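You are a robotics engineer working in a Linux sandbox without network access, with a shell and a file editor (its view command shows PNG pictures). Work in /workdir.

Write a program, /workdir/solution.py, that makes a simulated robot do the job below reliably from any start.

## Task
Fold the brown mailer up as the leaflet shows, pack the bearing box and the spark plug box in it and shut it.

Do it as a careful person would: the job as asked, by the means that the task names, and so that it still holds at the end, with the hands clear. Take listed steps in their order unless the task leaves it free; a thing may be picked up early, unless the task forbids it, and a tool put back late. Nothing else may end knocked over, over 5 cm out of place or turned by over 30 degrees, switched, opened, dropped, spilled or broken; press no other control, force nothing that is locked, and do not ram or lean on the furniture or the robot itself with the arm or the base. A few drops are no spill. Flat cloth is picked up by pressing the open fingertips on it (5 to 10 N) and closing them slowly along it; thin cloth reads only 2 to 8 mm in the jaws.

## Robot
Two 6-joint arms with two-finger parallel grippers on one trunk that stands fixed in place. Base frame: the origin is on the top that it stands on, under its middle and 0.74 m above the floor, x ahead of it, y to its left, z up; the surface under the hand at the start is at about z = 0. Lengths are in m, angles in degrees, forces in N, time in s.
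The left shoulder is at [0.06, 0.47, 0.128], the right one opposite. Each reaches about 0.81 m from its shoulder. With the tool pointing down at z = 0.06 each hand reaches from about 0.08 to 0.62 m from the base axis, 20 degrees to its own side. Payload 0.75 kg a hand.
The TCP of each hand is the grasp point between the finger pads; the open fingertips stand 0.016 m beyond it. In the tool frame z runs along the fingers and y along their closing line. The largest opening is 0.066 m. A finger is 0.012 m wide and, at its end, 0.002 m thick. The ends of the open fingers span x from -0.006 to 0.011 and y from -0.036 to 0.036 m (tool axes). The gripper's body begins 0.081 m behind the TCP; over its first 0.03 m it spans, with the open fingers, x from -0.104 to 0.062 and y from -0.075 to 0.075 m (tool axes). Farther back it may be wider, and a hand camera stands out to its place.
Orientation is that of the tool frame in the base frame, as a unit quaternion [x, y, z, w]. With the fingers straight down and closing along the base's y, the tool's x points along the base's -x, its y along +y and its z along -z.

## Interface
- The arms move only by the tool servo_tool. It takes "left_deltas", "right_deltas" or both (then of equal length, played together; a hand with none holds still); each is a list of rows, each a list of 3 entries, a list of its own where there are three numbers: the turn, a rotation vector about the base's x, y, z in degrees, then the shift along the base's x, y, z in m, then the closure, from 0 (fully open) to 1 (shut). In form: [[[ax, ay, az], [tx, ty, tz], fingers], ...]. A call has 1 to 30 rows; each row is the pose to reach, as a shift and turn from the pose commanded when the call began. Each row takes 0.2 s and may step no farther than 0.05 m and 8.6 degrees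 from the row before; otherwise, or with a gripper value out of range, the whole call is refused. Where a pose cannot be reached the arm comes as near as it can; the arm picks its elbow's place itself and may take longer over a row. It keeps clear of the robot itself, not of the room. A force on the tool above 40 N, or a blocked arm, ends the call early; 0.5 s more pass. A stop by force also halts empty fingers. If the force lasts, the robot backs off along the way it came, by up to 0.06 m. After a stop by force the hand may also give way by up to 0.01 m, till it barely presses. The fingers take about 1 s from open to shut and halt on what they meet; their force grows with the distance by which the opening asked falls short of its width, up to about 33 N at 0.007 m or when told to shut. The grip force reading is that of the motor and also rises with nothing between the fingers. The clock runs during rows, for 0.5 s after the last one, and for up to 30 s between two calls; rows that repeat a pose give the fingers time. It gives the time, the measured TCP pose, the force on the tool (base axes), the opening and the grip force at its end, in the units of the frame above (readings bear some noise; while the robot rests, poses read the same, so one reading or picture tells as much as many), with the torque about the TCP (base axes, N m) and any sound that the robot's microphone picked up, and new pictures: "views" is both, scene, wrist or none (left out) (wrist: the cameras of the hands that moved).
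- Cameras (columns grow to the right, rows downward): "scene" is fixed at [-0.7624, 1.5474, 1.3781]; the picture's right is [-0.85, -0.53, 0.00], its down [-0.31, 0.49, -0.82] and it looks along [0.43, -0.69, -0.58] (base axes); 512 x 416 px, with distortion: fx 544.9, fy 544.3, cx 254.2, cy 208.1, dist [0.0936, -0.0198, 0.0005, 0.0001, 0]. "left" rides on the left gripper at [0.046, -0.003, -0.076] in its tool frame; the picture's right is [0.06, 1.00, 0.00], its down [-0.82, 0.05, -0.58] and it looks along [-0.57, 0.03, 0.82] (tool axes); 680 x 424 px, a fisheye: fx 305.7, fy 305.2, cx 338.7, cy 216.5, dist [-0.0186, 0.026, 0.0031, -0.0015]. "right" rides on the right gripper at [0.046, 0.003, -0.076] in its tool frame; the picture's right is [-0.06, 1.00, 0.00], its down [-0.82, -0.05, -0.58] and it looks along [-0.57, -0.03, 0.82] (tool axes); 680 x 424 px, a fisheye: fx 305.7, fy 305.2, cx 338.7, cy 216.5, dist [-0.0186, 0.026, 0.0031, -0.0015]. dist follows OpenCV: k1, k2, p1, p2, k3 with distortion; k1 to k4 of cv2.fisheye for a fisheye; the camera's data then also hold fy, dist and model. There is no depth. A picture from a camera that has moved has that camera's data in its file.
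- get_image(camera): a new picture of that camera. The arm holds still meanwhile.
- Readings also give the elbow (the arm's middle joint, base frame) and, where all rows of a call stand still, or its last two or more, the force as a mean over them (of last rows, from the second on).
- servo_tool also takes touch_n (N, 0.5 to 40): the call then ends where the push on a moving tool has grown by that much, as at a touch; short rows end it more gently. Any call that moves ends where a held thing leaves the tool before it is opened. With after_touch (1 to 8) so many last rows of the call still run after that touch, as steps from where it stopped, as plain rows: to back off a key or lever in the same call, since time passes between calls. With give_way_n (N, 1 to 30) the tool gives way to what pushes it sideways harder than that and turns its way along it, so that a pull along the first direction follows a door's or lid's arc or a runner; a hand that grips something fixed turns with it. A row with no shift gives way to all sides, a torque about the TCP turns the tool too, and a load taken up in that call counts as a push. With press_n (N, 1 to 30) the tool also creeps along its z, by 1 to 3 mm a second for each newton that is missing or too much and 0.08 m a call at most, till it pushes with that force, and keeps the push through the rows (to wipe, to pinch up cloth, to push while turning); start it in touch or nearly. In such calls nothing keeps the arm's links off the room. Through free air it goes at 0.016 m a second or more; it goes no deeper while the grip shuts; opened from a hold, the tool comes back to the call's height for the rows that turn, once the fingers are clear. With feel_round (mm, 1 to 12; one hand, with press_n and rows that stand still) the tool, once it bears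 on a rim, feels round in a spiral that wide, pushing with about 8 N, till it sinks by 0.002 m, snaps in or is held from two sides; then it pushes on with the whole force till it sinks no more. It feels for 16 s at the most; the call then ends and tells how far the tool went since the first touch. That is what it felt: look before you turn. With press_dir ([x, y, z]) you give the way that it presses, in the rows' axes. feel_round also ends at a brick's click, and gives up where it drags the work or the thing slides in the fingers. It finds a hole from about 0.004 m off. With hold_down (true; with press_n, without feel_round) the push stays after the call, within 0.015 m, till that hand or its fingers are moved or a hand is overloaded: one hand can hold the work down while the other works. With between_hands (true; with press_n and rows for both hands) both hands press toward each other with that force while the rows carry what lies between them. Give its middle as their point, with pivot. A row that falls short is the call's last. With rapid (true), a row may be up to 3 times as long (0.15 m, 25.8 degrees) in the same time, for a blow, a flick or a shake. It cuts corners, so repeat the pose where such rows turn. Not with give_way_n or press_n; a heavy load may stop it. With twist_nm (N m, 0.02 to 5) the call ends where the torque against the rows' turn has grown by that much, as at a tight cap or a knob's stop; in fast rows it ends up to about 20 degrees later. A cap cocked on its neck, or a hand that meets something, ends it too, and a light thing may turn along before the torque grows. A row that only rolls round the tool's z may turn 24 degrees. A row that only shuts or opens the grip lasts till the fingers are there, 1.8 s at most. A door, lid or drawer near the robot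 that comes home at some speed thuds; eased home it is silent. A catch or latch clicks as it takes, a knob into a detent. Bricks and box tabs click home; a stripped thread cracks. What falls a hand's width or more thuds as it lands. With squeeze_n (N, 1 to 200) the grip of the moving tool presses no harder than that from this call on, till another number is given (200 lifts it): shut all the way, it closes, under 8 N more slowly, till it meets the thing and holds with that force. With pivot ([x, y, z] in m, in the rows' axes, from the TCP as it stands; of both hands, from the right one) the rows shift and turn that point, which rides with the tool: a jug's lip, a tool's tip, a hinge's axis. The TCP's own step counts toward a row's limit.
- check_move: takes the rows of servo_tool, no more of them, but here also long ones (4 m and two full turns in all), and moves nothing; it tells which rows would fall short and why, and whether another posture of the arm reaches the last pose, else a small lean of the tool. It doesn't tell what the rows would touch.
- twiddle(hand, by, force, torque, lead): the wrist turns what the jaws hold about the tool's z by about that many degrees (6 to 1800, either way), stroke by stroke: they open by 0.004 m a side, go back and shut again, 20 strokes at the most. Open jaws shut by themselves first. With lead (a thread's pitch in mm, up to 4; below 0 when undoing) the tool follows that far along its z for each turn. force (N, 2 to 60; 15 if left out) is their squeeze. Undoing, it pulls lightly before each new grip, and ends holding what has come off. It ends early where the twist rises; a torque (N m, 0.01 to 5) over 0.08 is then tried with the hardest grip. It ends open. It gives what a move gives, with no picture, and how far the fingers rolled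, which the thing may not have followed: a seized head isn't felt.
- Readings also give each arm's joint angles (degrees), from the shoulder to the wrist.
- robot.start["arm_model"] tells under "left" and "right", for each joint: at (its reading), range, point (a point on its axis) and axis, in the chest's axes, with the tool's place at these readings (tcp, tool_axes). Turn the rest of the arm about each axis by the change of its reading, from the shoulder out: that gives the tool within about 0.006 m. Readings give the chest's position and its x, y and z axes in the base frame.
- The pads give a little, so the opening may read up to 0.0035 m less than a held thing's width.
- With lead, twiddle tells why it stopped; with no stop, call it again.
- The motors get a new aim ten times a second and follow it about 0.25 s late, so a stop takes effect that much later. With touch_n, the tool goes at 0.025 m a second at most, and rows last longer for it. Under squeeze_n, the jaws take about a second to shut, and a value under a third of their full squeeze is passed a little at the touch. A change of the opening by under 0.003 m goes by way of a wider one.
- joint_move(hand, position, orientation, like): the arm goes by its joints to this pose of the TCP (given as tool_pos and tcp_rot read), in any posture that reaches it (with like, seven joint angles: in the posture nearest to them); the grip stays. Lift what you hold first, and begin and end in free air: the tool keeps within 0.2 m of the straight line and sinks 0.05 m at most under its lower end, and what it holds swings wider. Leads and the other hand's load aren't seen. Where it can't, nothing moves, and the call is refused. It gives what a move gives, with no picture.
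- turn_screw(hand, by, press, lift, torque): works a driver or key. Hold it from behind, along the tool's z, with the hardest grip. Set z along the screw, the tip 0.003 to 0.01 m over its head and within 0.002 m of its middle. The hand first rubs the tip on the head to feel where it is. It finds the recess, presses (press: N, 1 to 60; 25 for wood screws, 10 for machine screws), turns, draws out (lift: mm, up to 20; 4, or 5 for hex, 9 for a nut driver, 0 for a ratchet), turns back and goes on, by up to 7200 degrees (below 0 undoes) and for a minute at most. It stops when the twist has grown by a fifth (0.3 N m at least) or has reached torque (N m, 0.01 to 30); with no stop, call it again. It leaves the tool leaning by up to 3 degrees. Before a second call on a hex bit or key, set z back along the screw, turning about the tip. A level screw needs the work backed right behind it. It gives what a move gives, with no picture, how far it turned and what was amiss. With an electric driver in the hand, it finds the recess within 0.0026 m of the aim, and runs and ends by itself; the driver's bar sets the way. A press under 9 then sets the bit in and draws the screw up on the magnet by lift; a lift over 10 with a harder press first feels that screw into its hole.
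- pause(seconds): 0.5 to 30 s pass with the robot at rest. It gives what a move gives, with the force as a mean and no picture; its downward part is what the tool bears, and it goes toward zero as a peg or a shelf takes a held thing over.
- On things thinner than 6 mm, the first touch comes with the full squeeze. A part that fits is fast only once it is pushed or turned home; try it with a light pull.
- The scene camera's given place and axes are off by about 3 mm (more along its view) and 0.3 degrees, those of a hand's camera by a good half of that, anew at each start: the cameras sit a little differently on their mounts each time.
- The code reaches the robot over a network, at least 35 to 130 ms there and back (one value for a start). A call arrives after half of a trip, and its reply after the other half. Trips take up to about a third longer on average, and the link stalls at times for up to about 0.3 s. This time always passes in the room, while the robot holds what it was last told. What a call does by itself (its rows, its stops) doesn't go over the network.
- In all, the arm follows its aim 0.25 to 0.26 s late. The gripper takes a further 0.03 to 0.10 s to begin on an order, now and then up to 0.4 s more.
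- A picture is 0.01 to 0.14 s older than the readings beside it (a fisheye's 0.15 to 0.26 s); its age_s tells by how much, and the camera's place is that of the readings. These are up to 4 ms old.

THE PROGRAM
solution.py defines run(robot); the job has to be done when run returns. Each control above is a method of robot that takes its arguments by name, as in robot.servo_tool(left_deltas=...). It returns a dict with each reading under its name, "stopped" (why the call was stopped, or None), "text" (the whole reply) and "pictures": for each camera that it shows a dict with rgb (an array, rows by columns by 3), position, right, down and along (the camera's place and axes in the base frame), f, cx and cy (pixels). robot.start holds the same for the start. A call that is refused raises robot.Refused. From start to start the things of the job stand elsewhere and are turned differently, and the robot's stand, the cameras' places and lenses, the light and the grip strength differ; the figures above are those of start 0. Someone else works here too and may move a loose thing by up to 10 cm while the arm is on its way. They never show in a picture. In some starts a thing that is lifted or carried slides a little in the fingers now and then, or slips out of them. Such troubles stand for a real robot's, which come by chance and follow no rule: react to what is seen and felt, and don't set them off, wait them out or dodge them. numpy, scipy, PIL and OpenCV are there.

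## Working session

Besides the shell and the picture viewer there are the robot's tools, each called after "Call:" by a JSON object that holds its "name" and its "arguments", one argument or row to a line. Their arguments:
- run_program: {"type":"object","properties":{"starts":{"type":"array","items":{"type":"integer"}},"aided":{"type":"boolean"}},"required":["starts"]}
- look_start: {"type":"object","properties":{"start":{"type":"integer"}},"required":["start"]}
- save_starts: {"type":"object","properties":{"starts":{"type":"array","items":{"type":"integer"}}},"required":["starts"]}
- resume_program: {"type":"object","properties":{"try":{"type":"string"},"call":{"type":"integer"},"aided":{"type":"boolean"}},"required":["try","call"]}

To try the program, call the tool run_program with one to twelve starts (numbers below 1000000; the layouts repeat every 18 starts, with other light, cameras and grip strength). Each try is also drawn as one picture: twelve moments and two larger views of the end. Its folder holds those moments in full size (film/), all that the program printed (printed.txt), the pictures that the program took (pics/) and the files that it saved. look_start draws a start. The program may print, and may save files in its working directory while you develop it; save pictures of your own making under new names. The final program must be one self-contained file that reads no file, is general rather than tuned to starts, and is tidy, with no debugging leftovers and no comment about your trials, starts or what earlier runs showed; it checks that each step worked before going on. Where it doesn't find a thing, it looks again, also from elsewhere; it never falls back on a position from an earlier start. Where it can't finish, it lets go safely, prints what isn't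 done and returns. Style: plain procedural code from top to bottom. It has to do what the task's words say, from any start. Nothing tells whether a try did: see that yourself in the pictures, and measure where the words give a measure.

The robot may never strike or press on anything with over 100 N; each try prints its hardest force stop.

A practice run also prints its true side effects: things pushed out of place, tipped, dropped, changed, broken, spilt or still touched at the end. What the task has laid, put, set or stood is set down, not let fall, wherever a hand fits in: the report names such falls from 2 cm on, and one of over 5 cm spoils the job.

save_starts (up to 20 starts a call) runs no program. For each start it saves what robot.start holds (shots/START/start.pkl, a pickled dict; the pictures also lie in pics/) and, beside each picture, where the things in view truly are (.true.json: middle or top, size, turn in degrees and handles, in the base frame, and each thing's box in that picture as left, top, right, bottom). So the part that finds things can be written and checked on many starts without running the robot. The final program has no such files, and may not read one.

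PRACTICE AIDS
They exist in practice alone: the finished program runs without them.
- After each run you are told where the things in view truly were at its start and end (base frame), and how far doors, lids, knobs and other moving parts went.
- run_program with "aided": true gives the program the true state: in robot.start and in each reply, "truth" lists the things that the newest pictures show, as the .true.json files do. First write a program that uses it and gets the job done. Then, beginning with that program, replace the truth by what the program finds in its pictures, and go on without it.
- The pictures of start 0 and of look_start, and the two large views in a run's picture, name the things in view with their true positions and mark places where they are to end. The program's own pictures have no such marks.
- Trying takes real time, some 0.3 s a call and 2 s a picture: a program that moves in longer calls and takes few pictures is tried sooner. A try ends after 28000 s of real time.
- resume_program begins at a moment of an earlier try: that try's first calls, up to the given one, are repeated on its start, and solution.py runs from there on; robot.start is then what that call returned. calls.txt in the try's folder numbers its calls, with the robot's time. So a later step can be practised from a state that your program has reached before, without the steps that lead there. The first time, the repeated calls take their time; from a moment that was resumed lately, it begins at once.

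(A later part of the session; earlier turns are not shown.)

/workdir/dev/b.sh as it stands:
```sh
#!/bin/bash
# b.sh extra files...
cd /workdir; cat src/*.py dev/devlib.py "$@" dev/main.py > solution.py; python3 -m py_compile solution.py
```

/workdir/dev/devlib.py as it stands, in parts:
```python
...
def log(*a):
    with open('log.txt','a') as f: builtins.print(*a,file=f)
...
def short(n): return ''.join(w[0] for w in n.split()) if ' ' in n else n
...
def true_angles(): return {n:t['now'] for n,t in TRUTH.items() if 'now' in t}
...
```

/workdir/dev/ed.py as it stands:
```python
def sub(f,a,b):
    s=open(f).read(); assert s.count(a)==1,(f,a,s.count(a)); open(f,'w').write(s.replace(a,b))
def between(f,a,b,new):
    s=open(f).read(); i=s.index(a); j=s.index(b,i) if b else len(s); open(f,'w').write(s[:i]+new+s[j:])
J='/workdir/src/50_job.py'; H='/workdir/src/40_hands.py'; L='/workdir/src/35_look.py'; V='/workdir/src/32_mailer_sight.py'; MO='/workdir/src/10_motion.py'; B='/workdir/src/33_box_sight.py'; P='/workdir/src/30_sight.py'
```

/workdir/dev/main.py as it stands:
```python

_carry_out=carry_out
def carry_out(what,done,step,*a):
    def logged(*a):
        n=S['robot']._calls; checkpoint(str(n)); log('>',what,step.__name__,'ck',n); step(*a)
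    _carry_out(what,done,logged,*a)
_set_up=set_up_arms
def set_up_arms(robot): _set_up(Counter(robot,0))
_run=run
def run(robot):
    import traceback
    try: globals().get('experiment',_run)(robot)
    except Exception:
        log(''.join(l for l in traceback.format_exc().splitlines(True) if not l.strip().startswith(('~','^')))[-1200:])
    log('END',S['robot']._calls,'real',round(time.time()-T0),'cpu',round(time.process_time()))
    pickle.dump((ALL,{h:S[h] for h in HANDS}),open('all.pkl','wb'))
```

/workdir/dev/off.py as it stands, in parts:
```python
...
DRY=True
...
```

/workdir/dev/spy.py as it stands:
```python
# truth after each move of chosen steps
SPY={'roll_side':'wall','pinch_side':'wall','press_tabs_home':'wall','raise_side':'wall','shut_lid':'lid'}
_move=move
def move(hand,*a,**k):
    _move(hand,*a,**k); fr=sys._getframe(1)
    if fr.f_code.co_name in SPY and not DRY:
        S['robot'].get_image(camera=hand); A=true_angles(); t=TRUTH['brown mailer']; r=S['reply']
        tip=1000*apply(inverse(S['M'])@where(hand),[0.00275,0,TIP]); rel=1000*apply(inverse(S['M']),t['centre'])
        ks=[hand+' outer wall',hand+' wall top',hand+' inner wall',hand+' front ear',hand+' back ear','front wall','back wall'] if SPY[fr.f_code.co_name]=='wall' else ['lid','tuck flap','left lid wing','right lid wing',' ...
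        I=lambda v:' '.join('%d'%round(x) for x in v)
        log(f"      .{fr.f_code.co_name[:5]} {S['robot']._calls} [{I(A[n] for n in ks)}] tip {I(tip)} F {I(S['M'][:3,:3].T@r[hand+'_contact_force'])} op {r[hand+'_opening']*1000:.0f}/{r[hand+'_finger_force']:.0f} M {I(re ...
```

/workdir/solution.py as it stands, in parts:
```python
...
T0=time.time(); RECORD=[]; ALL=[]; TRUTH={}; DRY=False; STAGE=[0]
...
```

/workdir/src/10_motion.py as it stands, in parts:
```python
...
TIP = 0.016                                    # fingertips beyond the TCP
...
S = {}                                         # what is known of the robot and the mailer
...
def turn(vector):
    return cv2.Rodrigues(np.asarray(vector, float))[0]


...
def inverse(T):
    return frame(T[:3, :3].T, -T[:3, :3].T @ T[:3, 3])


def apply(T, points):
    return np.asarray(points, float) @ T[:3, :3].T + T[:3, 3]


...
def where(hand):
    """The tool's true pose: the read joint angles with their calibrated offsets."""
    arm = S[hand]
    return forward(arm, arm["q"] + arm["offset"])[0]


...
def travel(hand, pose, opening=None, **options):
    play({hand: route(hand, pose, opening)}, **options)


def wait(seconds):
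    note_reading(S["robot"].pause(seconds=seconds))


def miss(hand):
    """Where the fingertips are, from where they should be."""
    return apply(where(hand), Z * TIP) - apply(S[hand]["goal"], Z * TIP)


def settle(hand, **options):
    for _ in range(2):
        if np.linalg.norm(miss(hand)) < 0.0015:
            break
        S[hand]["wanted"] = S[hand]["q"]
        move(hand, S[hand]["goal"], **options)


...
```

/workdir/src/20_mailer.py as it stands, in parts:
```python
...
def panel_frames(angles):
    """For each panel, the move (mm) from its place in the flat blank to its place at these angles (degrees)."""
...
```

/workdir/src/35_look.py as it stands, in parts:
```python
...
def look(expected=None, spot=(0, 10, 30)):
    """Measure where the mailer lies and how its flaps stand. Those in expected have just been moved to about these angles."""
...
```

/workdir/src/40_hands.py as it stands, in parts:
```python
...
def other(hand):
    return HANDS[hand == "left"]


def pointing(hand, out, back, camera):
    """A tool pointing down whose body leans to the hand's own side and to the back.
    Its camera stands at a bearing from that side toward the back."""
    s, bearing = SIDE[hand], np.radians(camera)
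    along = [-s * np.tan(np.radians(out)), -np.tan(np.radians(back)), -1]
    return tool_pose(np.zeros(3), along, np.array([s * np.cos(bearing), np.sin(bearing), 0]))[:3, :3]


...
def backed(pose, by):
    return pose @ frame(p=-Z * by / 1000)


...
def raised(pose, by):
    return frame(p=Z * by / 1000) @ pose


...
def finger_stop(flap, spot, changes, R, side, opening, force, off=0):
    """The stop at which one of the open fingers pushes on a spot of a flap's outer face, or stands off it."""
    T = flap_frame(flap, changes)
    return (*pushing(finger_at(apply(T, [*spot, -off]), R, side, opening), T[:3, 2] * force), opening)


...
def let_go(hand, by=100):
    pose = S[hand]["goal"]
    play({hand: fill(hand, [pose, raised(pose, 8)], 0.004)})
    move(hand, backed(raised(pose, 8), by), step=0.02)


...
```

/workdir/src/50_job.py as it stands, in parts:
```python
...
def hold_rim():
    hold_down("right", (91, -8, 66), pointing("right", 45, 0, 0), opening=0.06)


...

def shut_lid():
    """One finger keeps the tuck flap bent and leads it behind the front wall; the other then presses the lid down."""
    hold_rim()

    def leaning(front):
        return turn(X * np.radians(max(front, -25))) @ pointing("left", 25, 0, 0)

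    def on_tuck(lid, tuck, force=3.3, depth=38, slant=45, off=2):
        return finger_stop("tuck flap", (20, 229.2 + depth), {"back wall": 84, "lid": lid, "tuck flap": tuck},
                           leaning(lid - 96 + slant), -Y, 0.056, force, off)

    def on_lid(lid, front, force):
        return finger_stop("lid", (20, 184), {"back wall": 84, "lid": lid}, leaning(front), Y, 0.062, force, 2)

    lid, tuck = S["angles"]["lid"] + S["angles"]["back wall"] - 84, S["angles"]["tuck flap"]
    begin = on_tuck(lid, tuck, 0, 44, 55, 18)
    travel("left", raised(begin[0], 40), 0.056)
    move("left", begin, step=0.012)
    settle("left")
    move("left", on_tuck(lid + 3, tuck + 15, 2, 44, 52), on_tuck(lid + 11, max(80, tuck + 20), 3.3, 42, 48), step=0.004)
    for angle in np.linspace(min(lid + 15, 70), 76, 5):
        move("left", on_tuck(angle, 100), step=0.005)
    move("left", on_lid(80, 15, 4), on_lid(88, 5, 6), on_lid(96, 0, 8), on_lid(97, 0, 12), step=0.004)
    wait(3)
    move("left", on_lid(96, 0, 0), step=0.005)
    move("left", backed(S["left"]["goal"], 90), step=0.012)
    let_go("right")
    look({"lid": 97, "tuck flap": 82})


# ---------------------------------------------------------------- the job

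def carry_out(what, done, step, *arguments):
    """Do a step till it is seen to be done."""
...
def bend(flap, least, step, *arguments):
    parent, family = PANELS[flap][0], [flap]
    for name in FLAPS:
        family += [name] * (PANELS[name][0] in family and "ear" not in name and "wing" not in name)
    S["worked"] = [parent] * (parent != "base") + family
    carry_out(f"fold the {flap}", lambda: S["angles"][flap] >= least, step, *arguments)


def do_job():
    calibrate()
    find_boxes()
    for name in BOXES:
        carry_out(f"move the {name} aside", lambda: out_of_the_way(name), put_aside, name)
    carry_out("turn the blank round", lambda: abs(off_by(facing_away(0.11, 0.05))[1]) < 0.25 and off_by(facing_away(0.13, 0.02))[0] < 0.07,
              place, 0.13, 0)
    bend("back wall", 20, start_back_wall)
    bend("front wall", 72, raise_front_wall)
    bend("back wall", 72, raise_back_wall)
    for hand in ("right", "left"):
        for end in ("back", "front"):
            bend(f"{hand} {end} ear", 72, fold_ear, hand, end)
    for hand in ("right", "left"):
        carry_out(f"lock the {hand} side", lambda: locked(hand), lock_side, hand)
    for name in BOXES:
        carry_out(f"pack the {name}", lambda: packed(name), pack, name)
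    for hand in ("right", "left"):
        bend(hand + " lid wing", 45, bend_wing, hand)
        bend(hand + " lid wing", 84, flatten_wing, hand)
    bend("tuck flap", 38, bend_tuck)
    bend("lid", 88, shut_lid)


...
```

```bash
cd /workdir; ls -d runs/06[0-7]*; for r in runs/06[2-4]*; do echo $r; tail -22 $r/log.txt | cut -c1-170; done
```

```text
runs/060_start7
runs/061_start7
runs/062_start7
runs/063_start7
runs/064_start7
runs/065_start3
runs/065_start8
runs/066_start0
runs/066_start1
runs/066_start2
runs/066_start3
runs/066_start4
runs/066_start5
runs/066_start8
runs/066_start9
runs/067_start0
runs/067_start13
runs/067_start2
runs/067_start5
runs/067_start8
runs/062_start7
      holder [95.7 -7.8 63.2]
(66, 105) tip [ 18.4 -23.2 101.3] F [-5. -0.  0.] {'fw': 85.3, 'bw': 83.7, 'lid': 12.1, 'tf': 68.5, 'llw': 94.2, 'rlw': 95.7} op 51.4 0.1 [0.259, 0.006, 0.002] -95.0
      holder [95.7 -7.8 63.1]
(74, 103) tip [ 18.5 -26.3  83.8] F [-3. -1. -1.] {'fw': 85.3, 'bw': 83.7, 'lid': 12.1, 'tf': 68.5, 'llw': 94.2, 'rlw': 95.7} op 51.4 0.0 [0.259, 0.006, 0.002] -95.0
      holder [95.7 -7.8 63.1]
checkpoint i call 775 /workdir/runs/062_start7
eased tip [ 22.8 -41.2  84.8] F [ 6.  1. -2.] {'fw': 85.2, 'bw': 83.7, 'lid': 12.1, 'tf': 68.5, 'llw': 94.2, 'rlw': 95.7} op 51.4 0.0 [0.259, 0.006, 0.002] -95.0
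      holder [95.7 -7.8 63.1]
A on tip [ 23.4 -41.7  85.9] F [-13.   1.   9.] {'fw': 85.2, 'bw': 83.7, 'lid': 12.1, 'tf': 68.5, 'llw': 94.2, 'rlw': 95.7} op 54.4 0.0 [0.259, 0.006, 0.002] -95.0
      holder [95.7 -7.8 63.1]
Traceback (most recent call last):
  File "solution.py", line 693, in run
    try: _run(robot)
  File "solution.py", line 684, in run
    move(h,top(l,f,v=215),step=0.004); W(l)
  File "solution.py", line 244, in move
    play({hand: fill(hand, stops, step, opening)}, **options)
  File "solution.py", line 219, in play
    raise Failed(trouble)
<run_path>.Failed: stopped in row 5 (left hand): the force on the tool passed its limit at 48 N (the readings are from after the stop); the commanded pose is now the meas

crash n=786 t=1329.0 [0.259, 0.006, 0.002] -95.0 0 bw=84 fw=85 lfe=90 llw=94 lwt=81 lid=12 rbe=90 rfe=90 riw=95 rlw=96 row=90 rwt=84 tf=68 | l:[-0.   0.2 -0.2] r:[-1.  -4
runs/063_start7
40 tip [ 19.8  -4.4 160.9] F [-11.  -7.  17.] {'fw': 85.3, 'bw': 83.3, 'lid': 27.7, 'tf': 66.1, 'llw': 94.2, 'rlw': 96.5} op 38.5 4.8 [0.26, 0.006, 0.003] -95.0
      holder [96.  -7.7 62.6]
56 tip [ 20.4 -24.3 139.5] F [-21. -11.  17.] {'fw': 85.3, 'bw': 83.3, 'lid': 41.6, 'tf': 69.9, 'llw': 94.2, 'rlw': 96.5} op 39.6 7.5 [0.262, 0.007, 0.004] -96.0
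      holder [96.7 -7.  62.3]
66 tip [ 21.4 -36.9 116.7] F [-15. -14.  17.] {'fw': 85.3, 'bw': 83.3, 'lid': 57.2, 'tf': 66.7, 'llw': 94.2, 'rlw': 96.5} op 40.0 9.4 [0.266, 0.006, 0.007] -97.0
      holder [97.9 -3.3 63. ]
74 tip [ 18.5 -40.9  86.7] F [-13. -11.   7.] {'fw': 85.3, 'bw': 83.1, 'lid': 71.2, 'tf': 59.5, 'llw': 94.2, 'rlw': 96.5} op 40.0 10.0 [0.276, 0.001, 0.002] -99.0
      holder [100.1   2.5  62. ]
checkpoint i call 775 /workdir/runs/063_start7
turned tip [ 19.8 -56.3  83.9] F [8. 1. 2.] {'fw': 85.2, 'bw': 83.4, 'lid': 78.2, 'tf': 52.3, 'llw': 94.1, 'rlw': 96.4} op 57.7 0.1 [0.285, 0.004, 0.002] -104.0
      holder [99.3 -2.2 59.4]
85 tip [ 17.3 -58.3  66.1] F [ 4. -1.  4.] {'fw': 85.2, 'bw': 83.5, 'lid': 86.8, 'tf': 50.3, 'llw': 94.1, 'rlw': 96.4} op 58.1 0.0 [0.287, 0.004, 0.002] -104.0
      holder [100.   -9.6  50.1]
96 tip [ 17.8 -58.4  60.2] F [-11.  -3.  11.] {'fw': 85.2, 'bw': 83.3, 'lid': 90.6, 'tf': 35.0, 'llw': 94.1, 'rlw': 96.4} op 58.5 1.4 [0.289, 0.002, 0.002] -103.0
      holder [100.6 -10.3  49.1]
97 tip [ 17.6 -58.8  59.1] F [-10.  -5.  18.] {'fw': 84.4, 'bw': 83.3, 'lid': 91.9, 'tf': 27.5, 'llw': 94.1, 'rlw': 96.4} op 58.5 1.5 [0.289, 0.002, 0.002] -103.0
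      holder [101.  -10.6  48.6]
off tip [ -6.1 -75.9 101.9] F [ 1. -0. -4.] {'fw': 84.5, 'bw': 83.8, 'lid': 64.7, 'tf': 43.8, 'llw': 94.1, 'rlw': 96.4} op 58.1 0.0 [0.291, 0.004, 0.002] -104.0
      holder [101.9 -12.   46.9]
shut n=799 t=1353.4 [0.299, 0.017, 0.002] -108.0 0 fw=84 lfe=90 liw=98 llw=94 low=90 lwt=81 lid=57 rbe=89 rfe=90 riw=97 rlw=96 row=90 rwt=82 tf=48 | l:[-0.5  0.3 -0. ] r:
later n=803 t=1374.2 [0.299, 0.017, 0.002] -108.0 0 fw=84 lfe=90 llw=94 low=90 lwt=81 lid=57 rbe=89 riw=97 rlw=96 row=90 rwt=82 tf=48 | l:[-0.4  0.1  0.8] r:[-0.1  0.2  0
checkpoint c call 803 /workdir/runs/063_start7
runs/064_start7
start n=752 t=1297.3 [0.259, 0.006, 0.002] -95.0 0 bw=84 fw=85 llw=94 lwt=81 lid=11 rbe=90 rfe=90 riw=95 rlw=96 row=90 rwt=84 tf=47 | l:[-1.   0.5  0.2] r:[-0.7 -4.5 -6.9
at B [ 21.   39.  -12.4] A [ 20.9   6.1 -27.8] miss [ 1.   1.2 -5.7] F [16. 16.  6.] [85.3, 83.7, 11.7, 49.7, 94.2, 96.5] [0.259, 0.006, 0.002] -95.0
80 B [19.8 33.6 -0.9] A [ 19.4 -34.9  -5.7] miss [-0.4  0.5 -7.2] F [7. 6. 3.] [85.3, 83.7, 27.0, 81.6, 94.2, 96.5] [0.259, 0.006, 0.002] -95.0
(26, 100) B [19.5 33.3 -0.2] A [ 19.  -49.2  -4.1] miss [-0.7  1.  -4.6] F [8. 6. 6.] [85.3, 83.7, 29.7, 101.7, 94.2, 96.5] [0.259, 0.006, 0.002] -95.0
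(40, 100) B [18.1 37.5  0.2] A [ 17.5 -51.   -2.7] miss [-2.2  4.6 -5.2] F [9. 8. 5.] [85.3, 83.7, 40.9, 106.3, 94.2, 96.5] [0.259, 0.006, 0.002] -95.0
(55, 100) B [17.1 39.2 -0.2] A [ 16.6 -51.1  -1.7] miss [-3.1  5.5 -4. ] F [3. 2. 1.] [85.3, 84.0, 54.7, 107.1, 94.2, 96.5] [0.259, 0.006, 0.002] -95.0
(66, 100) B [17.8 39.9 -0.7] A [ 17.9 -49.5  -1.3] miss [-2.1  5.3 -1.5] F [7. 3. 4.] [85.3, 84.0, 64.7, 106.7, 94.2, 96.5] [0.259, 0.006, 0.002] -95.0
(76, 100) B [17.7 39.9 -1.4] A [ 17.7 -48.5  -1.1] miss [-2.3  4.6 -0.3] F [-1. -1.  1.] [85.2, 84.0, 74.6, 106.2, 94.2, 96.5] [0.259, 0.006, 0.002] -95.0
checkpoint i call 778 /workdir/runs/064_start7
80 B [17.5 30.  -8.1] A [ 18.4 -47.4  -1. ] miss [-2.   0.2 -2.6] F [-3. -0.  0.] [85.2, 84.8, 80.0, 91.9, 94.2, 96.5] [0.259, 0.006, 0.002] -95.0
88 B [ 15.8   7.1 -15.8] A [ 16.4 -46.2  -0.6] miss [-3.9 -1.6 -7.4] F [-6. -2.  1.] [85.2, 85.2, 92.4, 85.6, 94.2, 96.5] [0.259, 0.006, 0.002] -95.0
96 B [ 16.3  -2.5 -16.9] A [ 16.5 -46.3  -0.8] miss [-3.6 -0.3 -3.7] F [-8. -5.  6.] [85.2, 85.2, 97.2, 81.6, 94.2, 96.5] [0.259, 0.006, 0.002] -95.0
97 B [ 15.6  -2.2 -16.7] A [ 16.5 -46.5  -0.5] miss [-3.9 -0.2 -3. ] F [ 8.  4. 19.] [85.2, 85.2, 97.3, 81.5, 94.2, 96.5] [0.259, 0.006, 0.002] -95.0
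off B [ -4.1 -56.  -21.5] A [ -3.9 -49.5 -54.1] miss [ 0.4  0.5 -4.5] F [9. 4. 1.] [85.2, 85.2, 97.2, 81.6, 94.2, 96.5] [0.259, 0.007, 0.002] -95.0
shut n=802 t=1353.9 [0.258, 0.007, 0.002] -95.0 0 bw=85 fw=85 lbe=90 lfe=90 liw=98 llw=94 low=90 lwt=81 lid=97 rbe=90 rfe=90 riw=95 rlw=96 row=90 rwt=84 tf=82 | l:[-1.7 -
later n=806 t=1374.7 None None None bw=85 fw=85 lfe=90 liw=98 llw=94 low=90 lwt=81 lid=97 riw=95 row=90 rwt=84 tf=82 | l:[-1.2 -0.5  2.8] r:[0.3 1.5 0.1]
checkpoint c call 806 /workdir/runs/064_start7
```

```bash
cd /workdir/dev; export OMP_NUM_THREADS=1; python3 - <<'E'
from ed import *
between(J,'def shut_lid','# ---------------------------------------------------------------- the job','''def lid_gap():
    """By how many degrees the lid stands open."""
    return 180 - S["angles"]["back wall"] - S["angles"]["lid"]


def shut_lid():
    """One finger keeps the tuck flap bent and leads it behind the front wall; the other then presses the lid down."""
    hold_rim()
    level, gap, tuck = 180 - S["angles"]["back wall"], lid_gap(), S["angles"]["tuck flap"]
    hooked = 100 + np.clip(S["angles"]["back wall"] + S["angles"]["front wall"] - 170, 0, 10)

    def leaning(front):
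        return turn(X * np.radians(max(front, -25))) @ pointing("left", 25, 0, 0)

    def on_tuck(gap, tuck, force=3.3, depth=38, slant=45, off=2):
        return finger_stop("tuck flap", (20, 229.2 + depth), {"lid": level - gap, "tuck flap": tuck},
                           leaning(slant - gap), -Y, 0.056, force, off)

    def on_lid(gap, front, force):
        return finger_stop("lid", (20, 184), {"lid": level - gap}, leaning(front), Y, 0.062, force, 2)

    begin = on_tuck(gap, tuck, 0, 44, 55, 18)
    travel("left", raised(begin[0], 40), 0.056)
    move("left", begin, step=0.012)
    settle("left")
    move("left", on_tuck(gap - 3, tuck + 15, 2, 44, 52), on_tuck(gap - 11, max(80, tuck + 20), 3.3, 42, 48), step=0.004)
    for gap in np.linspace(max(gap - 15, 26), 20, 5):
        move("left", on_tuck(gap, hooked), step=0.005)
    move("left", on_lid(16, 15, 4), on_lid(8, 5, 6), on_lid(0, 0, 8), on_lid(-1, 0, 12), step=0.004)
    wait(3)
    move("left", on_lid(0, 0, 0), step=0.005)
    move("left", backed(S["left"]["goal"], 90), step=0.012)
    let_go("right")
    look({"lid": level, "tuck flap": 84})


''')
sub(J,'''    bend("lid", 88, shut_lid)
''','''    carry_out("shut the lid", lambda: lid_gap() < 6, shut_lid)
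''')
open('spy.py','w').write('''# truth after each move of chosen steps
SPY={'roll_side':'wall','raise_side':'wall','erect_back_wall':'lid','shut_lid':'lid','bend_wing':'lid','flatten_wing':'lid','bend_tuck':'lid'}
_move=move
def move(hand,*a,**k):
    _move(hand,*a,**k); fr=sys._getframe(1); name=fr.f_code.co_name; I=lambda v:' '.join('%d'%round(x) for x in v)
    if DRY: return
    r=S['reply']; F=lambda h:I(S['M'][:3,:3].T@r[h+'_contact_force'])
    if name=='prise_up' and len(a)==1 and isinstance(a[0],tuple) and a[0][1].any() or name=='reach_under' and len(a)==2:
        L=fr.f_locals; e='?'
        if TRUTH:
            S['robot'].get_image(camera=hand); p=fr.f_back.f_locals.get('panel') or L['panel']; e='%.0f'%(apply(panel_frames(true_angles())[p],[*L['edge'],1.5])[2]-1.5)
        m=lambda v:-1000*v@S['M'][:3,:3]@L['out']
        log(f"      .{name[:5]} {S['robot']._calls} {short(L['flap'])} edge {e} ahead {m(miss(hand)):.1f} touch {m(L.get('touching',miss(hand))):.1f} F {F(hand)} H {F(other(hand))}")
    if name in SPY and TRUTH and not(len(a)==1 and not isinstance(a[0],tuple) and k.get('step',0)>0.011):
        S['robot'].get_image(camera=hand); A=true_angles(); t=TRUTH['brown mailer']
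        tip=1000*apply(inverse(S['M'])@where(hand),[0.00275,0,TIP]); rel=1000*apply(inverse(S['M']),t['centre'])
        ks=[hand+' outer wall',hand+' wall top',hand+' inner wall',hand+' front ear',hand+' back ear','front wall','back wall','lid'] if SPY[name]=='wall' else ['lid','tuck flap','left lid wing','right lid wing','front wall','back wall']
        log(f"      .{name[:6]} {S['robot']._calls} [{I(A[n] for n in ks)}] tip {I(tip)} F {F(hand)} op {r[hand+'_opening']*1000:.0f}/{r[hand+'_finger_force']:.0f} M {I(rel)} t{t['tilt']}")
''')
E
python3 dry.py 0 | cut -c1-150; python3 dry.py 8 | cut -c1-150 | grep -v carry; cd ..; grep END runs/068*/log.txt; for d in runs/068*; do stat -c '%n %y' $d/ck_* | head -1; stat -c '%y' $d/log.txt; done; dev/b.sh dev/aided.py dev/spy.py
```

```text
r carry 401 carry finger+1/riw:6@100 finger+1/rwt:7@100 [  72   30   87  -13   59 -102]
r carry 402 carry root+1/riw:7@11 [  74   22   80  -12   74 -103]
l carry 401 carry finger-1/liw:6@100 finger-1/lwt:7@100 [  71   29   89  -13   58 -102]
l carry 402 carry root-1/liw:7@11 [  74   21   82  -12   73 -103]
l shut_lid 539 look finger+1/tf:-7@14 [ 69 -16 112  -1  72   1]
l shut_lid 539 look finger+1/tf:-7@14 [ 69 -16 112  -1  72   1]
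runs/068_start0/log.txt:END 590 real 1948 cpu 36
runs/068_start2/log.txt:END 666 real 2361 cpu 74
runs/068_start3/log.txt:END 609 real 1936 cpu 33
runs/068_start4/log.txt:END 209 real 675 cpu 14
runs/068_start5/log.txt:END 541 real 2020 cpu 39
runs/068_start7/log.txt:END 862 real 2807 cpu 40
runs/068_start8/log.txt:END 570 real 1919 cpu 64
runs/068_start9/log.txt:END 476 real 1858 cpu 36
runs/068_start0/ck_111.pkl 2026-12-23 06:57:03.576737026 +0000
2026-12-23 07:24:27.911794626 +0000
runs/068_start2/ck_129.pkl 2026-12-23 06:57:44.388468584 +0000
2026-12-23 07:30:47.725623898 +0000
runs/068_start3/ck_140.pkl 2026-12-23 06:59:16.985279465 +0000
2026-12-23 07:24:12.150522426 +0000
runs/068_start4/ck_126.pkl 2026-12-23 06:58:12.510370398 +0000
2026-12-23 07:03:14.232340953 +0000
runs/068_start5/ck_105.pkl 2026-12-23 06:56:41.243536447 +0000
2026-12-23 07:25:08.214861004 +0000
runs/068_start7/ck_114.pkl 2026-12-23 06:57:51.981219261 +0000
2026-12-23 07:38:14.305640220 +0000
runs/068_start8/ck_113.pkl 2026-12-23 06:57:03.825647881 +0000
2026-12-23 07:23:51.206466444 +0000
runs/068_start9/ck_116.pkl 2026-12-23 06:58:36.639194889 +0000
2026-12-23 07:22:20.973498632 +0000
```

```bash
cd /workdir; python3 - <<'E'
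s=open('dev/main.py').read()
s=s.replace("        n=S['robot']._calls; checkpoint","        if time.time()-T0>CAP: raise RuntimeError('cap')\n        n=S['robot']._calls; checkpoint").replace("_carry_out=carry_out","CAP=3300\n_carry_out=carry_out")
open('dev/main.py','w').write(s)
E
dev/b.sh dev/aided.py dev/spy.py; grep -c . solution.py
```

```text
1351
```

Call:
{"name": "run_program", "arguments": {
  "starts": [0,1,2,3,5,6,9,10,11,13],
  "aided": true
}}

```text
start 0: the program ran to its end; ended at 626 s after 259 calls; force stops 0; side effects: none; picture: runs/071_start0/film.png
truly, at the start (base frame, m): brown mailer middle [0.187, 0.042, 0.002], turned -97.0 degrees; bearing box middle [0.244, -0.221, 0.009], turned 7.0 degrees; brown mailer inside top [0.191, 0.041, 0.003], turned -97.0 degrees; spark plug box middle [0.025, 0.25, 0.011], turned 33.0 degrees; brown mailer left back ear middle [0.287, 0.145, 0.002], turned to 0.0 degrees (shut 90.0, open 0.0); brown mailer left lid wing middle [0.374, 0.125, 0.002], turned to 0.0 degrees (shut 90.0, open 0.0); brown mailer right back ear middle [0.259, -0.083, 0.002], turned to 0.0 degrees (shut 90.0, open 0.0); brown mailer left wall top middle [0.207, 0.2, 0.002], turned to 0.0 degrees (shut 90.0, open 0.0); brown mailer left outer wall middle [0.202, 0.166, 0.002], turned to -0.0 degrees (shut 90.0, open 0.0); brown mailer left inner wall middle [0.211, 0.234, 0.002], turned to 0.0 degrees (shut 90.0, open 0.0); brown mailer right lid wing middle [0.348, -0.084, 0.002], turned to 0.0 degrees (shut 90.0, open 0.0); brown mailer right outer wall middle [0.172, -0.082, 0.002], turned to -0.0 degrees (shut 90.0, open 0.0); brown mailer right wall top middle [0.168, -0.117, 0.002], turned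 to 0.0 degrees (shut 90.0, open 0.0); brown mailer back wall middle [0.275, 0.031, 0.002], turned to -0.0 degrees (shut 90.0, open 0.0); brown mailer right inner wall middle [0.164, -0.151, 0.002], turned to 0.0 degrees (shut 90.0, open 0.0); brown mailer lid middle [0.361, 0.021, 0.002], turned to -0.0 degrees (shut 90.0, open 0.0)
truly, at the end (base frame, m): brown mailer middle [0.223, 0.062, 0.002], turned -92.0 degrees; bearing box middle [0.206, -0.349, 0.009], turned -90.0 degrees; brown mailer inside top [0.227, 0.062, 0.003], turned -92.0 degrees; spark plug box middle [0.214, 0.342, 0.011], turned 179.0 degrees; brown mailer left front ear middle [0.14, 0.18, 0.002], turned to 0.1 degrees (shut 90.0, open 0.0); brown mailer left outer wall middle [0.226, 0.187, 0.002], turned to 0.3 degrees (shut 90.0, open 0.0); brown mailer left wall top middle [0.227, 0.222, 0.002], turned to -0.2 degrees (shut 90.0, open 0.0); brown mailer left inner wall middle [0.229, 0.256, 0.002], turned to -0.2 degrees (shut 90.0, open 0.0); brown mailer left back ear middle [0.309, 0.175, 0.016], turned to 0.2 degrees (shut 90.0, open 0.0); brown mailer right inner wall middle [0.217, -0.132, 0.002], turned to -0.0 degrees (shut 90.0, open 0.0); brown mailer left lid wing middle [0.378, 0.163, 0.069], turned to 0.3 degrees (shut 90.0, open 0.0); brown mailer front wall middle [0.135, 0.065, 0.002], turned to 0.0 degrees (shut 90.0, open 0.0); brown mailer right wall top middle [0.218, -0.097, 0.002], turned to -0.2 degrees (shut 90.0, open 0.0); brown mailer right outer wall middle [0.219, -0.063, 0.002], turned to 0.1 degrees (shut 90.0, open 0.0); brown mailer back wall middle [0.307, 0.06, 0.016], turned to 27.6 degrees (shut 90.0, open 0.0); brown mailer right front ear middle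 [0.133, -0.05, 0.002], turned to 0.0 degrees (shut 90.0, open 0.0)
truly, parts that move: brown mailer left back ear turns from 90 (shut) to 0 (open) degrees: 0 at the start, -0.1 to 0.3 on the way, 0.2 at the end; brown mailer left lid wing turns from 90 (shut) to 0 (open) degrees: 0 at the start, 0 to 0.3 on the way, 0.3 at the end; brown mailer right back ear turns from 90 (shut) to 0 (open) degrees: 0 at the start, 0 to 0.1 on the way, 0.1 at the end; brown mailer left wall top turns from 90 (shut) to 0 (open) degrees: 0 at the start, -0.2 to 0 on the way, -0.2 at the end; brown mailer left outer wall turns from 90 (shut) to 0 (open) degrees: -0 at the start, -0 to 0.8 on the way, 0.3 at the end; brown mailer left inner wall turns from 90 (shut) to 0 (open) degrees: 0 at the start, -0.2 to 0 on the way, -0.2 at the end; brown mailer right lid wing turns from 90 (shut) to 0 (open) degrees: 0 at the start, -0.2 to 6.9 on the way, 0.9 at the end; brown mailer right outer wall turns from 90 (shut) to 0 (open) degrees: -0 at the start, -0.1 to 0.8 on the way, 0.1 at the end
Not done, with all that follows it: fold the front wall

start 1: the program ran to its end; ended at 563 s after 230 calls; force stops 0; side effects: none; picture: runs/071_start1/film.png
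truly, at the start (base frame, m): brown mailer middle [0.131, -0.087, 0.002], turned -85.0 degrees; bearing box middle [0.259, -0.439, 0.009], turned -12.0 degrees; brown mailer inside top [0.135, -0.087, 0.003], turned -85.0 degrees; spark plug box middle [0.105, 0.268, 0.011], turned -83.0 degrees; brown mailer right inner wall middle [0.147, -0.281, 0.002], turned to 0.0 degrees (shut 90.0, open 0.0); brown mailer right wall top middle [0.144, -0.246, 0.002], turned to 0.0 degrees (shut 90.0, open 0.0); brown mailer right back ear middle [0.227, -0.195, 0.002], turned to 0.0 degrees (shut 90.0, open 0.0); brown mailer right lid wing middle [0.314, -0.178, 0.002], turned to 0.0 degrees (shut 90.0, open 0.0); brown mailer right outer wall middle [0.141, -0.212, 0.002], turned to -0.0 degrees (shut 90.0, open 0.0); brown mailer right front ear middle [0.054, -0.209, 0.002], turned to -0.0 degrees (shut 90.0, open 0.0); workshop manual middle [0.555, -0.43, 0.009], turned -84.0 degrees; brown mailer back wall middle [0.219, -0.08, 0.002], turned to -0.0 degrees (shut 90.0, open 0.0); brown mailer lid middle [0.305, -0.073, 0.002], turned to -0.0 degrees (shut 90.0, open 0.0); brown mailer tuck flap middle [0.388, -0.066, 0.002], turned to -0.0 degrees (shut 90.0, open 0.0)
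truly, at the end (base frame, m): brown mailer middle [0.217, 0.072, 0.002], turned -93.0 degrees; bearing box middle [0.259, -0.439, 0.009], turned -12.0 degrees; brown mailer inside top [0.221, 0.072, 0.003], turned -93.0 degrees; spark plug box middle [0.204, 0.347, 0.011], turned 0.0 degrees; brown mailer left front ear middle [0.137, 0.191, 0.002], turned to 0.1 degrees (shut 90.0, open 0.0); brown mailer left outer wall middle [0.224, 0.197, 0.002], turned to 0.4 degrees (shut 90.0, open 0.0); brown mailer left wall top middle [0.226, 0.231, 0.002], turned to -0.2 degrees (shut 90.0, open 0.0); brown mailer left inner wall middle [0.227, 0.266, 0.002], turned to -0.2 degrees (shut 90.0, open 0.0); brown mailer left back ear middle [0.306, 0.182, 0.016], turned to -0.0 degrees (shut 90.0, open 0.0); brown mailer right inner wall middle [0.207, -0.122, 0.002], turned to -0.0 degrees (shut 90.0, open 0.0); brown mailer front wall middle [0.129, 0.077, 0.002], turned to 0.6 degrees (shut 90.0, open 0.0); brown mailer left lid wing middle [0.375, 0.169, 0.069], turned to 0.1 degrees (shut 90.0, open 0.0); brown mailer right wall top middle [0.208, -0.088, 0.002], turned to -0.2 degrees (shut 90.0, open 0.0); brown mailer back wall middle [0.301, 0.067, 0.017], turned to 28.5 degrees (shut 90.0, open 0.0); brown mailer right outer wall middle [0.21, -0.053, 0.002], turned to 0.2 degrees (shut 90.0, open 0.0); brown mailer lid middle [0.369, 0.064, 0.069], turned to 14.1 degrees (shut 90.0, open 0.0)
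truly, parts that move: brown mailer right inner wall turns from 90 (shut) to 0 (open) degrees: 0 at the start, -0.1 to 0.1 on the way, -0 at the end; brown mailer right wall top turns from 90 (shut) to 0 (open) degrees: 0 at the start, -0.2 to 0 on the way, -0.2 at the end; brown mailer right back ear turns from 90 (shut) to 0 (open) degrees: 0 at the start, 0 to 0.2 on the way, 0.1 at the end; brown mailer right lid wing turns from 90 (shut) to 0 (open) degrees: 0 at the start, -0.8 to 8.4 on the way, 0.9 at the end; brown mailer right outer wall turns from 90 (shut) to 0 (open) degrees: -0 at the start, -0 to 0.8 on the way, 0.2 at the end; brown mailer right front ear turns from 90 (shut) to 0 (open) degrees: -0 at the start, -0 to 0.2 on the way, 0.2 at the end; brown mailer back wall turns from 90 (shut) to 0 (open) degrees: -0 at the start, -0 to 64.1 on the way, 28.5 at the end; brown mailer lid turns from 90 (shut) to 0 (open) degrees: -0 at the start, -0.1 to 32.4 on the way, 14.1 at the end
Not done, with all that follows it: fold the front wall

start 2: the program ran to its end; ended at 684 s after 278 calls; force stops 1, the hardest at 40 N; side effects: none; picture: runs/071_start2/film.png
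truly, at the start (base frame, m): brown mailer middle [0.179, 0.071, 0.002], turned 113.0 degrees; bearing box middle [0.228, 0.32, 0.009], turned -46.0 degrees; brown mailer inside top [0.175, 0.07, 0.003], turned 113.0 degrees; spark plug box middle [0.179, -0.283, 0.011], turned 137.0 degrees; brown mailer left front ear middle [0.304, -0.001, 0.002], turned to -0.0 degrees (shut 90.0, open 0.0); brown mailer left wall top middle [0.242, -0.076, 0.002], turned to 0.0 degrees (shut 90.0, open 0.0); brown mailer left inner wall middle [0.255, -0.107, 0.002], turned to 0.0 degrees (shut 90.0, open 0.0); brown mailer left outer wall middle [0.228, -0.044, 0.002], turned to -0.0 degrees (shut 90.0, open 0.0); brown mailer front wall middle [0.26, 0.106, 0.002], turned to 0.0 degrees (shut 90.0, open 0.0); brown mailer left back ear middle [0.144, -0.068, 0.002], turned to 0.0 degrees (shut 90.0, open 0.0); brown mailer right front ear middle [0.214, 0.211, 0.002], turned to -0.0 degrees (shut 90.0, open 0.0); brown mailer back wall middle [0.098, 0.037, 0.002], turned to -0.0 degrees (shut 90.0, open 0.0); brown mailer right outer wall middle [0.13, 0.186, 0.002], turned to -0.0 degrees (shut 90.0, open 0.0); brown mailer right wall top middle [0.117, 0.219, 0.002], turned to 0.0 degrees (shut 90.0, open 0.0); brown mailer left lid wing middle [0.059, -0.094, 0.002], turned to 0.0 degrees (shut 90.0, open 0.0); brown mailer right inner wall middle [0.103, 0.25, 0.002], turned to 0.0 degrees (shut 90.0, open 0.0)
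truly, at the end (base frame, m): brown mailer middle [0.22, 0.07, 0.002], turned -94.0 degrees; bearing box middle [0.211, 0.345, 0.009], turned -1.0 degrees; brown mailer inside top [0.224, 0.07, 0.003], turned -94.0 degrees; spark plug box middle [0.208, -0.346, 0.011], turned 0.0 degrees; brown mailer left front ear middle [0.141, 0.191, 0.002], turned to 0.3 degrees (shut 90.0, open 0.0); brown mailer left outer wall middle [0.228, 0.195, 0.002], turned to 0.3 degrees (shut 90.0, open 0.0); brown mailer left wall top middle [0.23, 0.23, 0.002], turned to -0.2 degrees (shut 90.0, open 0.0); brown mailer left inner wall middle [0.233, 0.264, 0.002], turned to -0.0 degrees (shut 90.0, open 0.0); brown mailer left back ear middle [0.31, 0.179, 0.016], turned to 0.2 degrees (shut 90.0, open 0.0); brown mailer right inner wall middle [0.206, -0.124, 0.002], turned to -0.0 degrees (shut 90.0, open 0.0); brown mailer front wall middle [0.132, 0.076, 0.002], turned to 0.0 degrees (shut 90.0, open 0.0); brown mailer left lid wing middle [0.38, 0.165, 0.067], turned to 0.1 degrees (shut 90.0, open 0.0); brown mailer right wall top middle [0.209, -0.089, 0.002], turned to -0.1 degrees (shut 90.0, open 0.0); brown mailer right outer wall middle [0.211, -0.055, 0.002], turned to 0.3 degrees (shut 90.0, open 0.0); brown mailer back wall middle [0.304, 0.064, 0.016], turned to 27.8 degrees (shut 90.0, open 0.0); brown mailer right front ear middle [0.125, -0.039, 0.002], turned to 0.6 degrees (shut 90.0, open 0.0)
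truly, parts that move: brown mailer left front ear turns from 90 (shut) to 0 (open) degrees: -0 at the start, -0.2 to 0.3 on the way, 0.3 at the end; brown mailer left wall top turns from 90 (shut) to 0 (open) degrees: 0 at the start, -0.4 to 0 on the way, -0.2 at the end; brown mailer left inner wall turns from 90 (shut) to 0 (open) degrees: 0 at the start, 0 to 0.5 on the way, -0 at the end; brown mailer left outer wall turns from 90 (shut) to 0 (open) degrees: -0 at the start, -0.1 to 0.8 on the way, 0.3 at the end; brown mailer front wall turns from 90 (shut) to 0 (open) degrees: 0 at the start, 0 to 8.8 on the way, 0 at the end; brown mailer left back ear turns from 90 (shut) to 0 (open) degrees: 0 at the start, 0 to 0.3 on the way, 0.2 at the end; brown mailer right front ear turns from 90 (shut) to 0 (open) degrees: -0 at the start, -0 to 0.6 on the way, 0.6 at the end; brown mailer back wall turns from 90 (shut) to 0 (open) degrees: -0 at the start, -0 to 63.9 on the way, 27.8 at the end
turn the blank round: stopped in row 14 (right hand): the force on the tool passed its limit at 40 N (the readings are from after the stop); the commanded pose is now the measured one
Not done, with all that follows it: fold the front wall

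start 3: the program ran to its end; ended at 539 s after 227 calls; force stops 0; side effects: none; picture: runs/071_start3/film.png
truly, at the start (base frame, m): brown mailer middle [0.171, 0.003, 0.002], turned -102.0 degrees; bearing box middle [0.237, -0.275, 0.009], turned -1.0 degrees; brown mailer inside top [0.175, 0.003, 0.003], turned -102.0 degrees; spark plug box middle [0.206, 0.303, 0.011], turned 139.0 degrees; brown mailer right lid wing middle [0.32, -0.136, 0.002], turned to 0.0 degrees (shut 90.0, open 0.0); brown mailer lid middle [0.342, -0.033, 0.002], turned to -0.0 degrees (shut 90.0, open 0.0); brown mailer right back ear middle [0.232, -0.127, 0.002], turned to 0.0 degrees (shut 90.0, open 0.0); brown mailer left lid wing middle [0.364, 0.069, 0.002], turned to 0.0 degrees (shut 90.0, open 0.0); brown mailer left back ear middle [0.28, 0.098, 0.002], turned to 0.0 degrees (shut 90.0, open 0.0); brown mailer tuck flap middle [0.423, -0.051, 0.002], turned to -0.0 degrees (shut 90.0, open 0.0); brown mailer back wall middle [0.257, -0.015, 0.002], turned to -0.0 degrees (shut 90.0, open 0.0); mailer leaflet middle [0.55, -0.058, 0.133], turned -97.0 degrees; brown mailer left inner wall middle [0.212, 0.193, 0.002], turned to 0.0 degrees (shut 90.0, open 0.0); brown mailer left wall top middle [0.205, 0.16, 0.002], turned to 0.0 degrees (shut 90.0, open 0.0); brown mailer right outer wall middle [0.145, -0.119, 0.002], turned to -0.0 degrees (shut 90.0, open 0.0); brown mailer left outer wall middle [0.197, 0.126, 0.002], turned to -0.0 degrees (shut 90.0, open 0.0)
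truly, at the end (base frame, m): brown mailer middle [0.219, 0.065, 0.002], turned -96.0 degrees; bearing box middle [0.207, -0.348, 0.009], turned -90.0 degrees; brown mailer inside top [0.223, 0.065, 0.003], turned -96.0 degrees; spark plug box middle [0.208, 0.345, 0.011], turned 180.0 degrees; brown mailer left front ear middle [0.146, 0.189, 0.002], turned to 0.2 degrees (shut 90.0, open 0.0); brown mailer left outer wall middle [0.233, 0.19, 0.002], turned to 0.3 degrees (shut 90.0, open 0.0); brown mailer left wall top middle [0.237, 0.224, 0.002], turned to -0.1 degrees (shut 90.0, open 0.0); brown mailer right inner wall middle [0.198, -0.128, 0.002], turned to -0.0 degrees (shut 90.0, open 0.0); brown mailer left inner wall middle [0.241, 0.258, 0.002], turned to -0.0 degrees (shut 90.0, open 0.0); brown mailer front wall middle [0.132, 0.075, 0.002], turned to 0.8 degrees (shut 90.0, open 0.0); brown mailer right wall top middle [0.201, -0.094, 0.002], turned to -0.0 degrees (shut 90.0, open 0.0); brown mailer left back ear middle [0.315, 0.17, 0.015], turned to -0.0 degrees (shut 90.0, open 0.0); brown mailer left lid wing middle [0.384, 0.153, 0.067], turned to 0.1 degrees (shut 90.0, open 0.0); brown mailer right outer wall middle [0.205, -0.059, 0.002], turned to 0.3 degrees (shut 90.0, open 0.0); brown mailer right front ear middle [0.12, -0.039, 0.002], turned to 0.6 degrees (shut 90.0, open 0.0); brown mailer back wall middle [0.303, 0.056, 0.016], turned to 27.5 degrees (shut 90.0, open 0.0)
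truly, parts that move: brown mailer right lid wing turns from 90 (shut) to 0 (open) degrees: 0 at the start, -1.1 to 7.7 on the way, 1 at the end; brown mailer lid turns from 90 (shut) to 0 (open) degrees: -0 at the start, -0.1 to 33.1 on the way, 14.2 at the end; brown mailer right back ear turns from 90 (shut) to 0 (open) degrees: 0 at the start, 0 to 0.1 on the way, 0.1 at the end; brown mailer left lid wing turns from 90 (shut) to 0 (open) degrees: 0 at the start, 0 to 0.2 on the way, 0.1 at the end; brown mailer left back ear turns from 90 (shut) to 0 (open) degrees: 0 at the start, 0 to 0 on the way, -0 at the end; brown mailer tuck flap turns from 90 (shut) to 0 (open) degrees: -0 at the start, -3 to 0.1 on the way, -1.1 at the end; brown mailer back wall turns from 90 (shut) to 0 (open) degrees: -0 at the start, -0 to 62.2 on the way, 27.5 at the end; brown mailer left inner wall turns from 90 (shut) to 0 (open) degrees: 0 at the start, 0 to 0.2 on the way, -0 at the end
Not done, with all that follows it: fold the front wall

start 5: the program ran to its end; ended at 633 s after 266 calls; force stops 2, the hardest at 40 N; side effects: none; picture: runs/071_start5/film.png
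truly, at the start (base frame, m): brown mailer middle [0.139, -0.062, 0.002], turned 87.0 degrees; brown mailer inside top [0.135, -0.062, 0.003], turned 87.0 degrees; spark plug box middle [0.313, -0.268, 0.011], turned -79.0 degrees; brown mailer right front ear middle [0.232, 0.048, 0.002], turned to -0.0 degrees (shut 90.0, open 0.0); brown mailer front wall middle [0.227, -0.067, 0.002], turned to 0.0 degrees (shut 90.0, open 0.0); brown mailer right outer wall middle [0.146, 0.063, 0.002], turned to -0.0 degrees (shut 90.0, open 0.0); brown mailer right wall top middle [0.148, 0.097, 0.002], turned to 0.0 degrees (shut 90.0, open 0.0); brown mailer left front ear middle [0.219, -0.182, 0.002], turned to -0.0 degrees (shut 90.0, open 0.0); brown mailer right inner wall middle [0.149, 0.132, 0.002], turned to 0.0 degrees (shut 90.0, open 0.0); brown mailer left inner wall middle [0.128, -0.256, 0.002], turned to 0.0 degrees (shut 90.0, open 0.0); brown mailer left wall top middle [0.13, -0.222, 0.002], turned to 0.0 degrees (shut 90.0, open 0.0); brown mailer left outer wall middle [0.132, -0.187, 0.002], turned to -0.0 degrees (shut 90.0, open 0.0); brown mailer right back ear middle [0.059, 0.057, 0.002], turned to 0.0 degrees (shut 90.0, open 0.0); brown mailer back wall middle [0.051, -0.057, 0.002], turned to -0.0 degrees (shut 90.0, open 0.0); brown mailer left back ear middle [0.046, -0.172, 0.002], turned to 0.0 degrees (shut 90.0, open 0.0); brown mailer lid middle [-0.035, -0.053, 0.002], turned to -0.0 degrees (shut 90.0, open 0.0)
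truly, at the end (base frame, m): brown mailer middle [0.216, 0.067, 0.002], turned -96.0 degrees; bearing box middle [0.203, 0.346, 0.009], turned 90.0 degrees; brown mailer inside top [0.22, 0.066, 0.003], turned -96.0 degrees; spark plug box middle [0.213, -0.346, 0.011], turned 180.0 degrees; brown mailer left front ear middle [0.142, 0.19, 0.002], turned to 0.8 degrees (shut 90.0, open 0.0); brown mailer left outer wall middle [0.229, 0.191, 0.002], turned to 0.1 degrees (shut 90.0, open 0.0); brown mailer left wall top middle [0.232, 0.226, 0.002], turned to -0.1 degrees (shut 90.0, open 0.0); brown mailer left inner wall middle [0.236, 0.26, 0.002], turned to -0.0 degrees (shut 90.0, open 0.0); brown mailer right inner wall middle [0.196, -0.126, 0.002], turned to -0.0 degrees (shut 90.0, open 0.0); brown mailer front wall middle [0.129, 0.076, 0.002], turned to -0.0 degrees (shut 90.0, open 0.0); brown mailer left back ear middle [0.311, 0.173, 0.016], turned to 0.2 degrees (shut 90.0, open 0.0); brown mailer right wall top middle [0.2, -0.092, 0.002], turned to -0.1 degrees (shut 90.0, open 0.0); brown mailer left lid wing middle [0.38, 0.156, 0.067], turned to 0.1 degrees (shut 90.0, open 0.0); brown mailer right outer wall middle [0.203, -0.058, 0.002], turned to 0.5 degrees (shut 90.0, open 0.0); brown mailer back wall middle [0.3, 0.058, 0.016], turned to 27.5 degrees (shut 90.0, open 0.0); brown mailer lid middle [0.369, 0.051, 0.067], turned to 13.9 degrees (shut 90.0, open 0.0)
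truly, parts that move: brown mailer right front ear turns from 90 (shut) to 0 (open) degrees: -0 at the start, -0 to 0.1 on the way, 0.1 at the end; brown mailer front wall turns from 90 (shut) to 0 (open) degrees: 0 at the start, 0 to 9.6 on the way, -0 at the end; brown mailer right outer wall turns from 90 (shut) to 0 (open) degrees: -0 at the start, -0.1 to 0.8 on the way, 0.5 at the end; brown mailer right wall top turns from 90 (shut) to 0 (open) degrees: 0 at the start, -0.5 to 0 on the way, -0.1 at the end; brown mailer left front ear turns from 90 (shut) to 0 (open) degrees: -0 at the start, -0.1 to 1 on the way, 0.8 at the end; brown mailer right inner wall turns from 90 (shut) to 0 (open) degrees: 0 at the start, 0 to 0.5 on the way, -0 at the end; brown mailer left inner wall turns from 90 (shut) to 0 (open) degrees: 0 at the start, 0 to 0.4 on the way, -0 at the end; brown mailer left wall top turns from 90 (shut) to 0 (open) degrees: 0 at the start, -0.3 to 0 on the way, -0.1 at the end
turn the blank round: stopped in row 8 (left hand): the force on the tool passed its limit at 40 N (the readings are from after the stop); the commanded pose is now the measured one
fold the front wall: stopped in row 12 (right hand): the force on the tool passed its limit at 40 N (the readings are from after the stop); the commanded pose is now the measured one
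Not done, with all that follows it: fold the front wall

start 6: the program ran to its end; ended at 601 s after 239 calls; force stops 0; side effects: none; picture: runs/071_start6/film.png
truly, at the start (base frame, m): brown mailer middle [0.172, -0.004, 0.002], turned 59.0 degrees; bearing box middle [0.088, 0.333, 0.009], turned -26.0 degrees; brown mailer inside top [0.168, -0.002, 0.003], turned 59.0 degrees; spark plug box middle [0.18, -0.264, 0.011], turned 101.0 degrees; brown mailer front wall middle [0.247, -0.048, 0.002], turned to 0.0 degrees (shut 90.0, open 0.0); brown mailer right inner wall middle [0.27, 0.163, 0.002], turned to 0.0 degrees (shut 90.0, open 0.0); brown mailer right front ear middle [0.305, 0.051, 0.002], turned to -0.0 degrees (shut 90.0, open 0.0); brown mailer right wall top middle [0.253, 0.134, 0.002], turned to 0.0 degrees (shut 90.0, open 0.0); brown mailer right outer wall middle [0.235, 0.104, 0.002], turned to -0.0 degrees (shut 90.0, open 0.0); brown mailer left front ear middle [0.188, -0.147, 0.002], turned to -0.0 degrees (shut 90.0, open 0.0); brown mailer right back ear middle [0.156, 0.139, 0.002], turned to 0.0 degrees (shut 90.0, open 0.0); brown mailer left outer wall middle [0.108, -0.111, 0.002], turned to -0.0 degrees (shut 90.0, open 0.0); brown mailer left wall top middle [0.09, -0.141, 0.002], turned to 0.0 degrees (shut 90.0, open 0.0); brown mailer back wall middle [0.096, 0.041, 0.002], turned to -0.0 degrees (shut 90.0, open 0.0); brown mailer right lid wing middle [0.075, 0.176, 0.002], turned to 0.0 degrees (shut 90.0, open 0.0); brown mailer left inner wall middle [0.073, -0.171, 0.002], turned to 0.0 degrees (shut 90.0, open 0.0)
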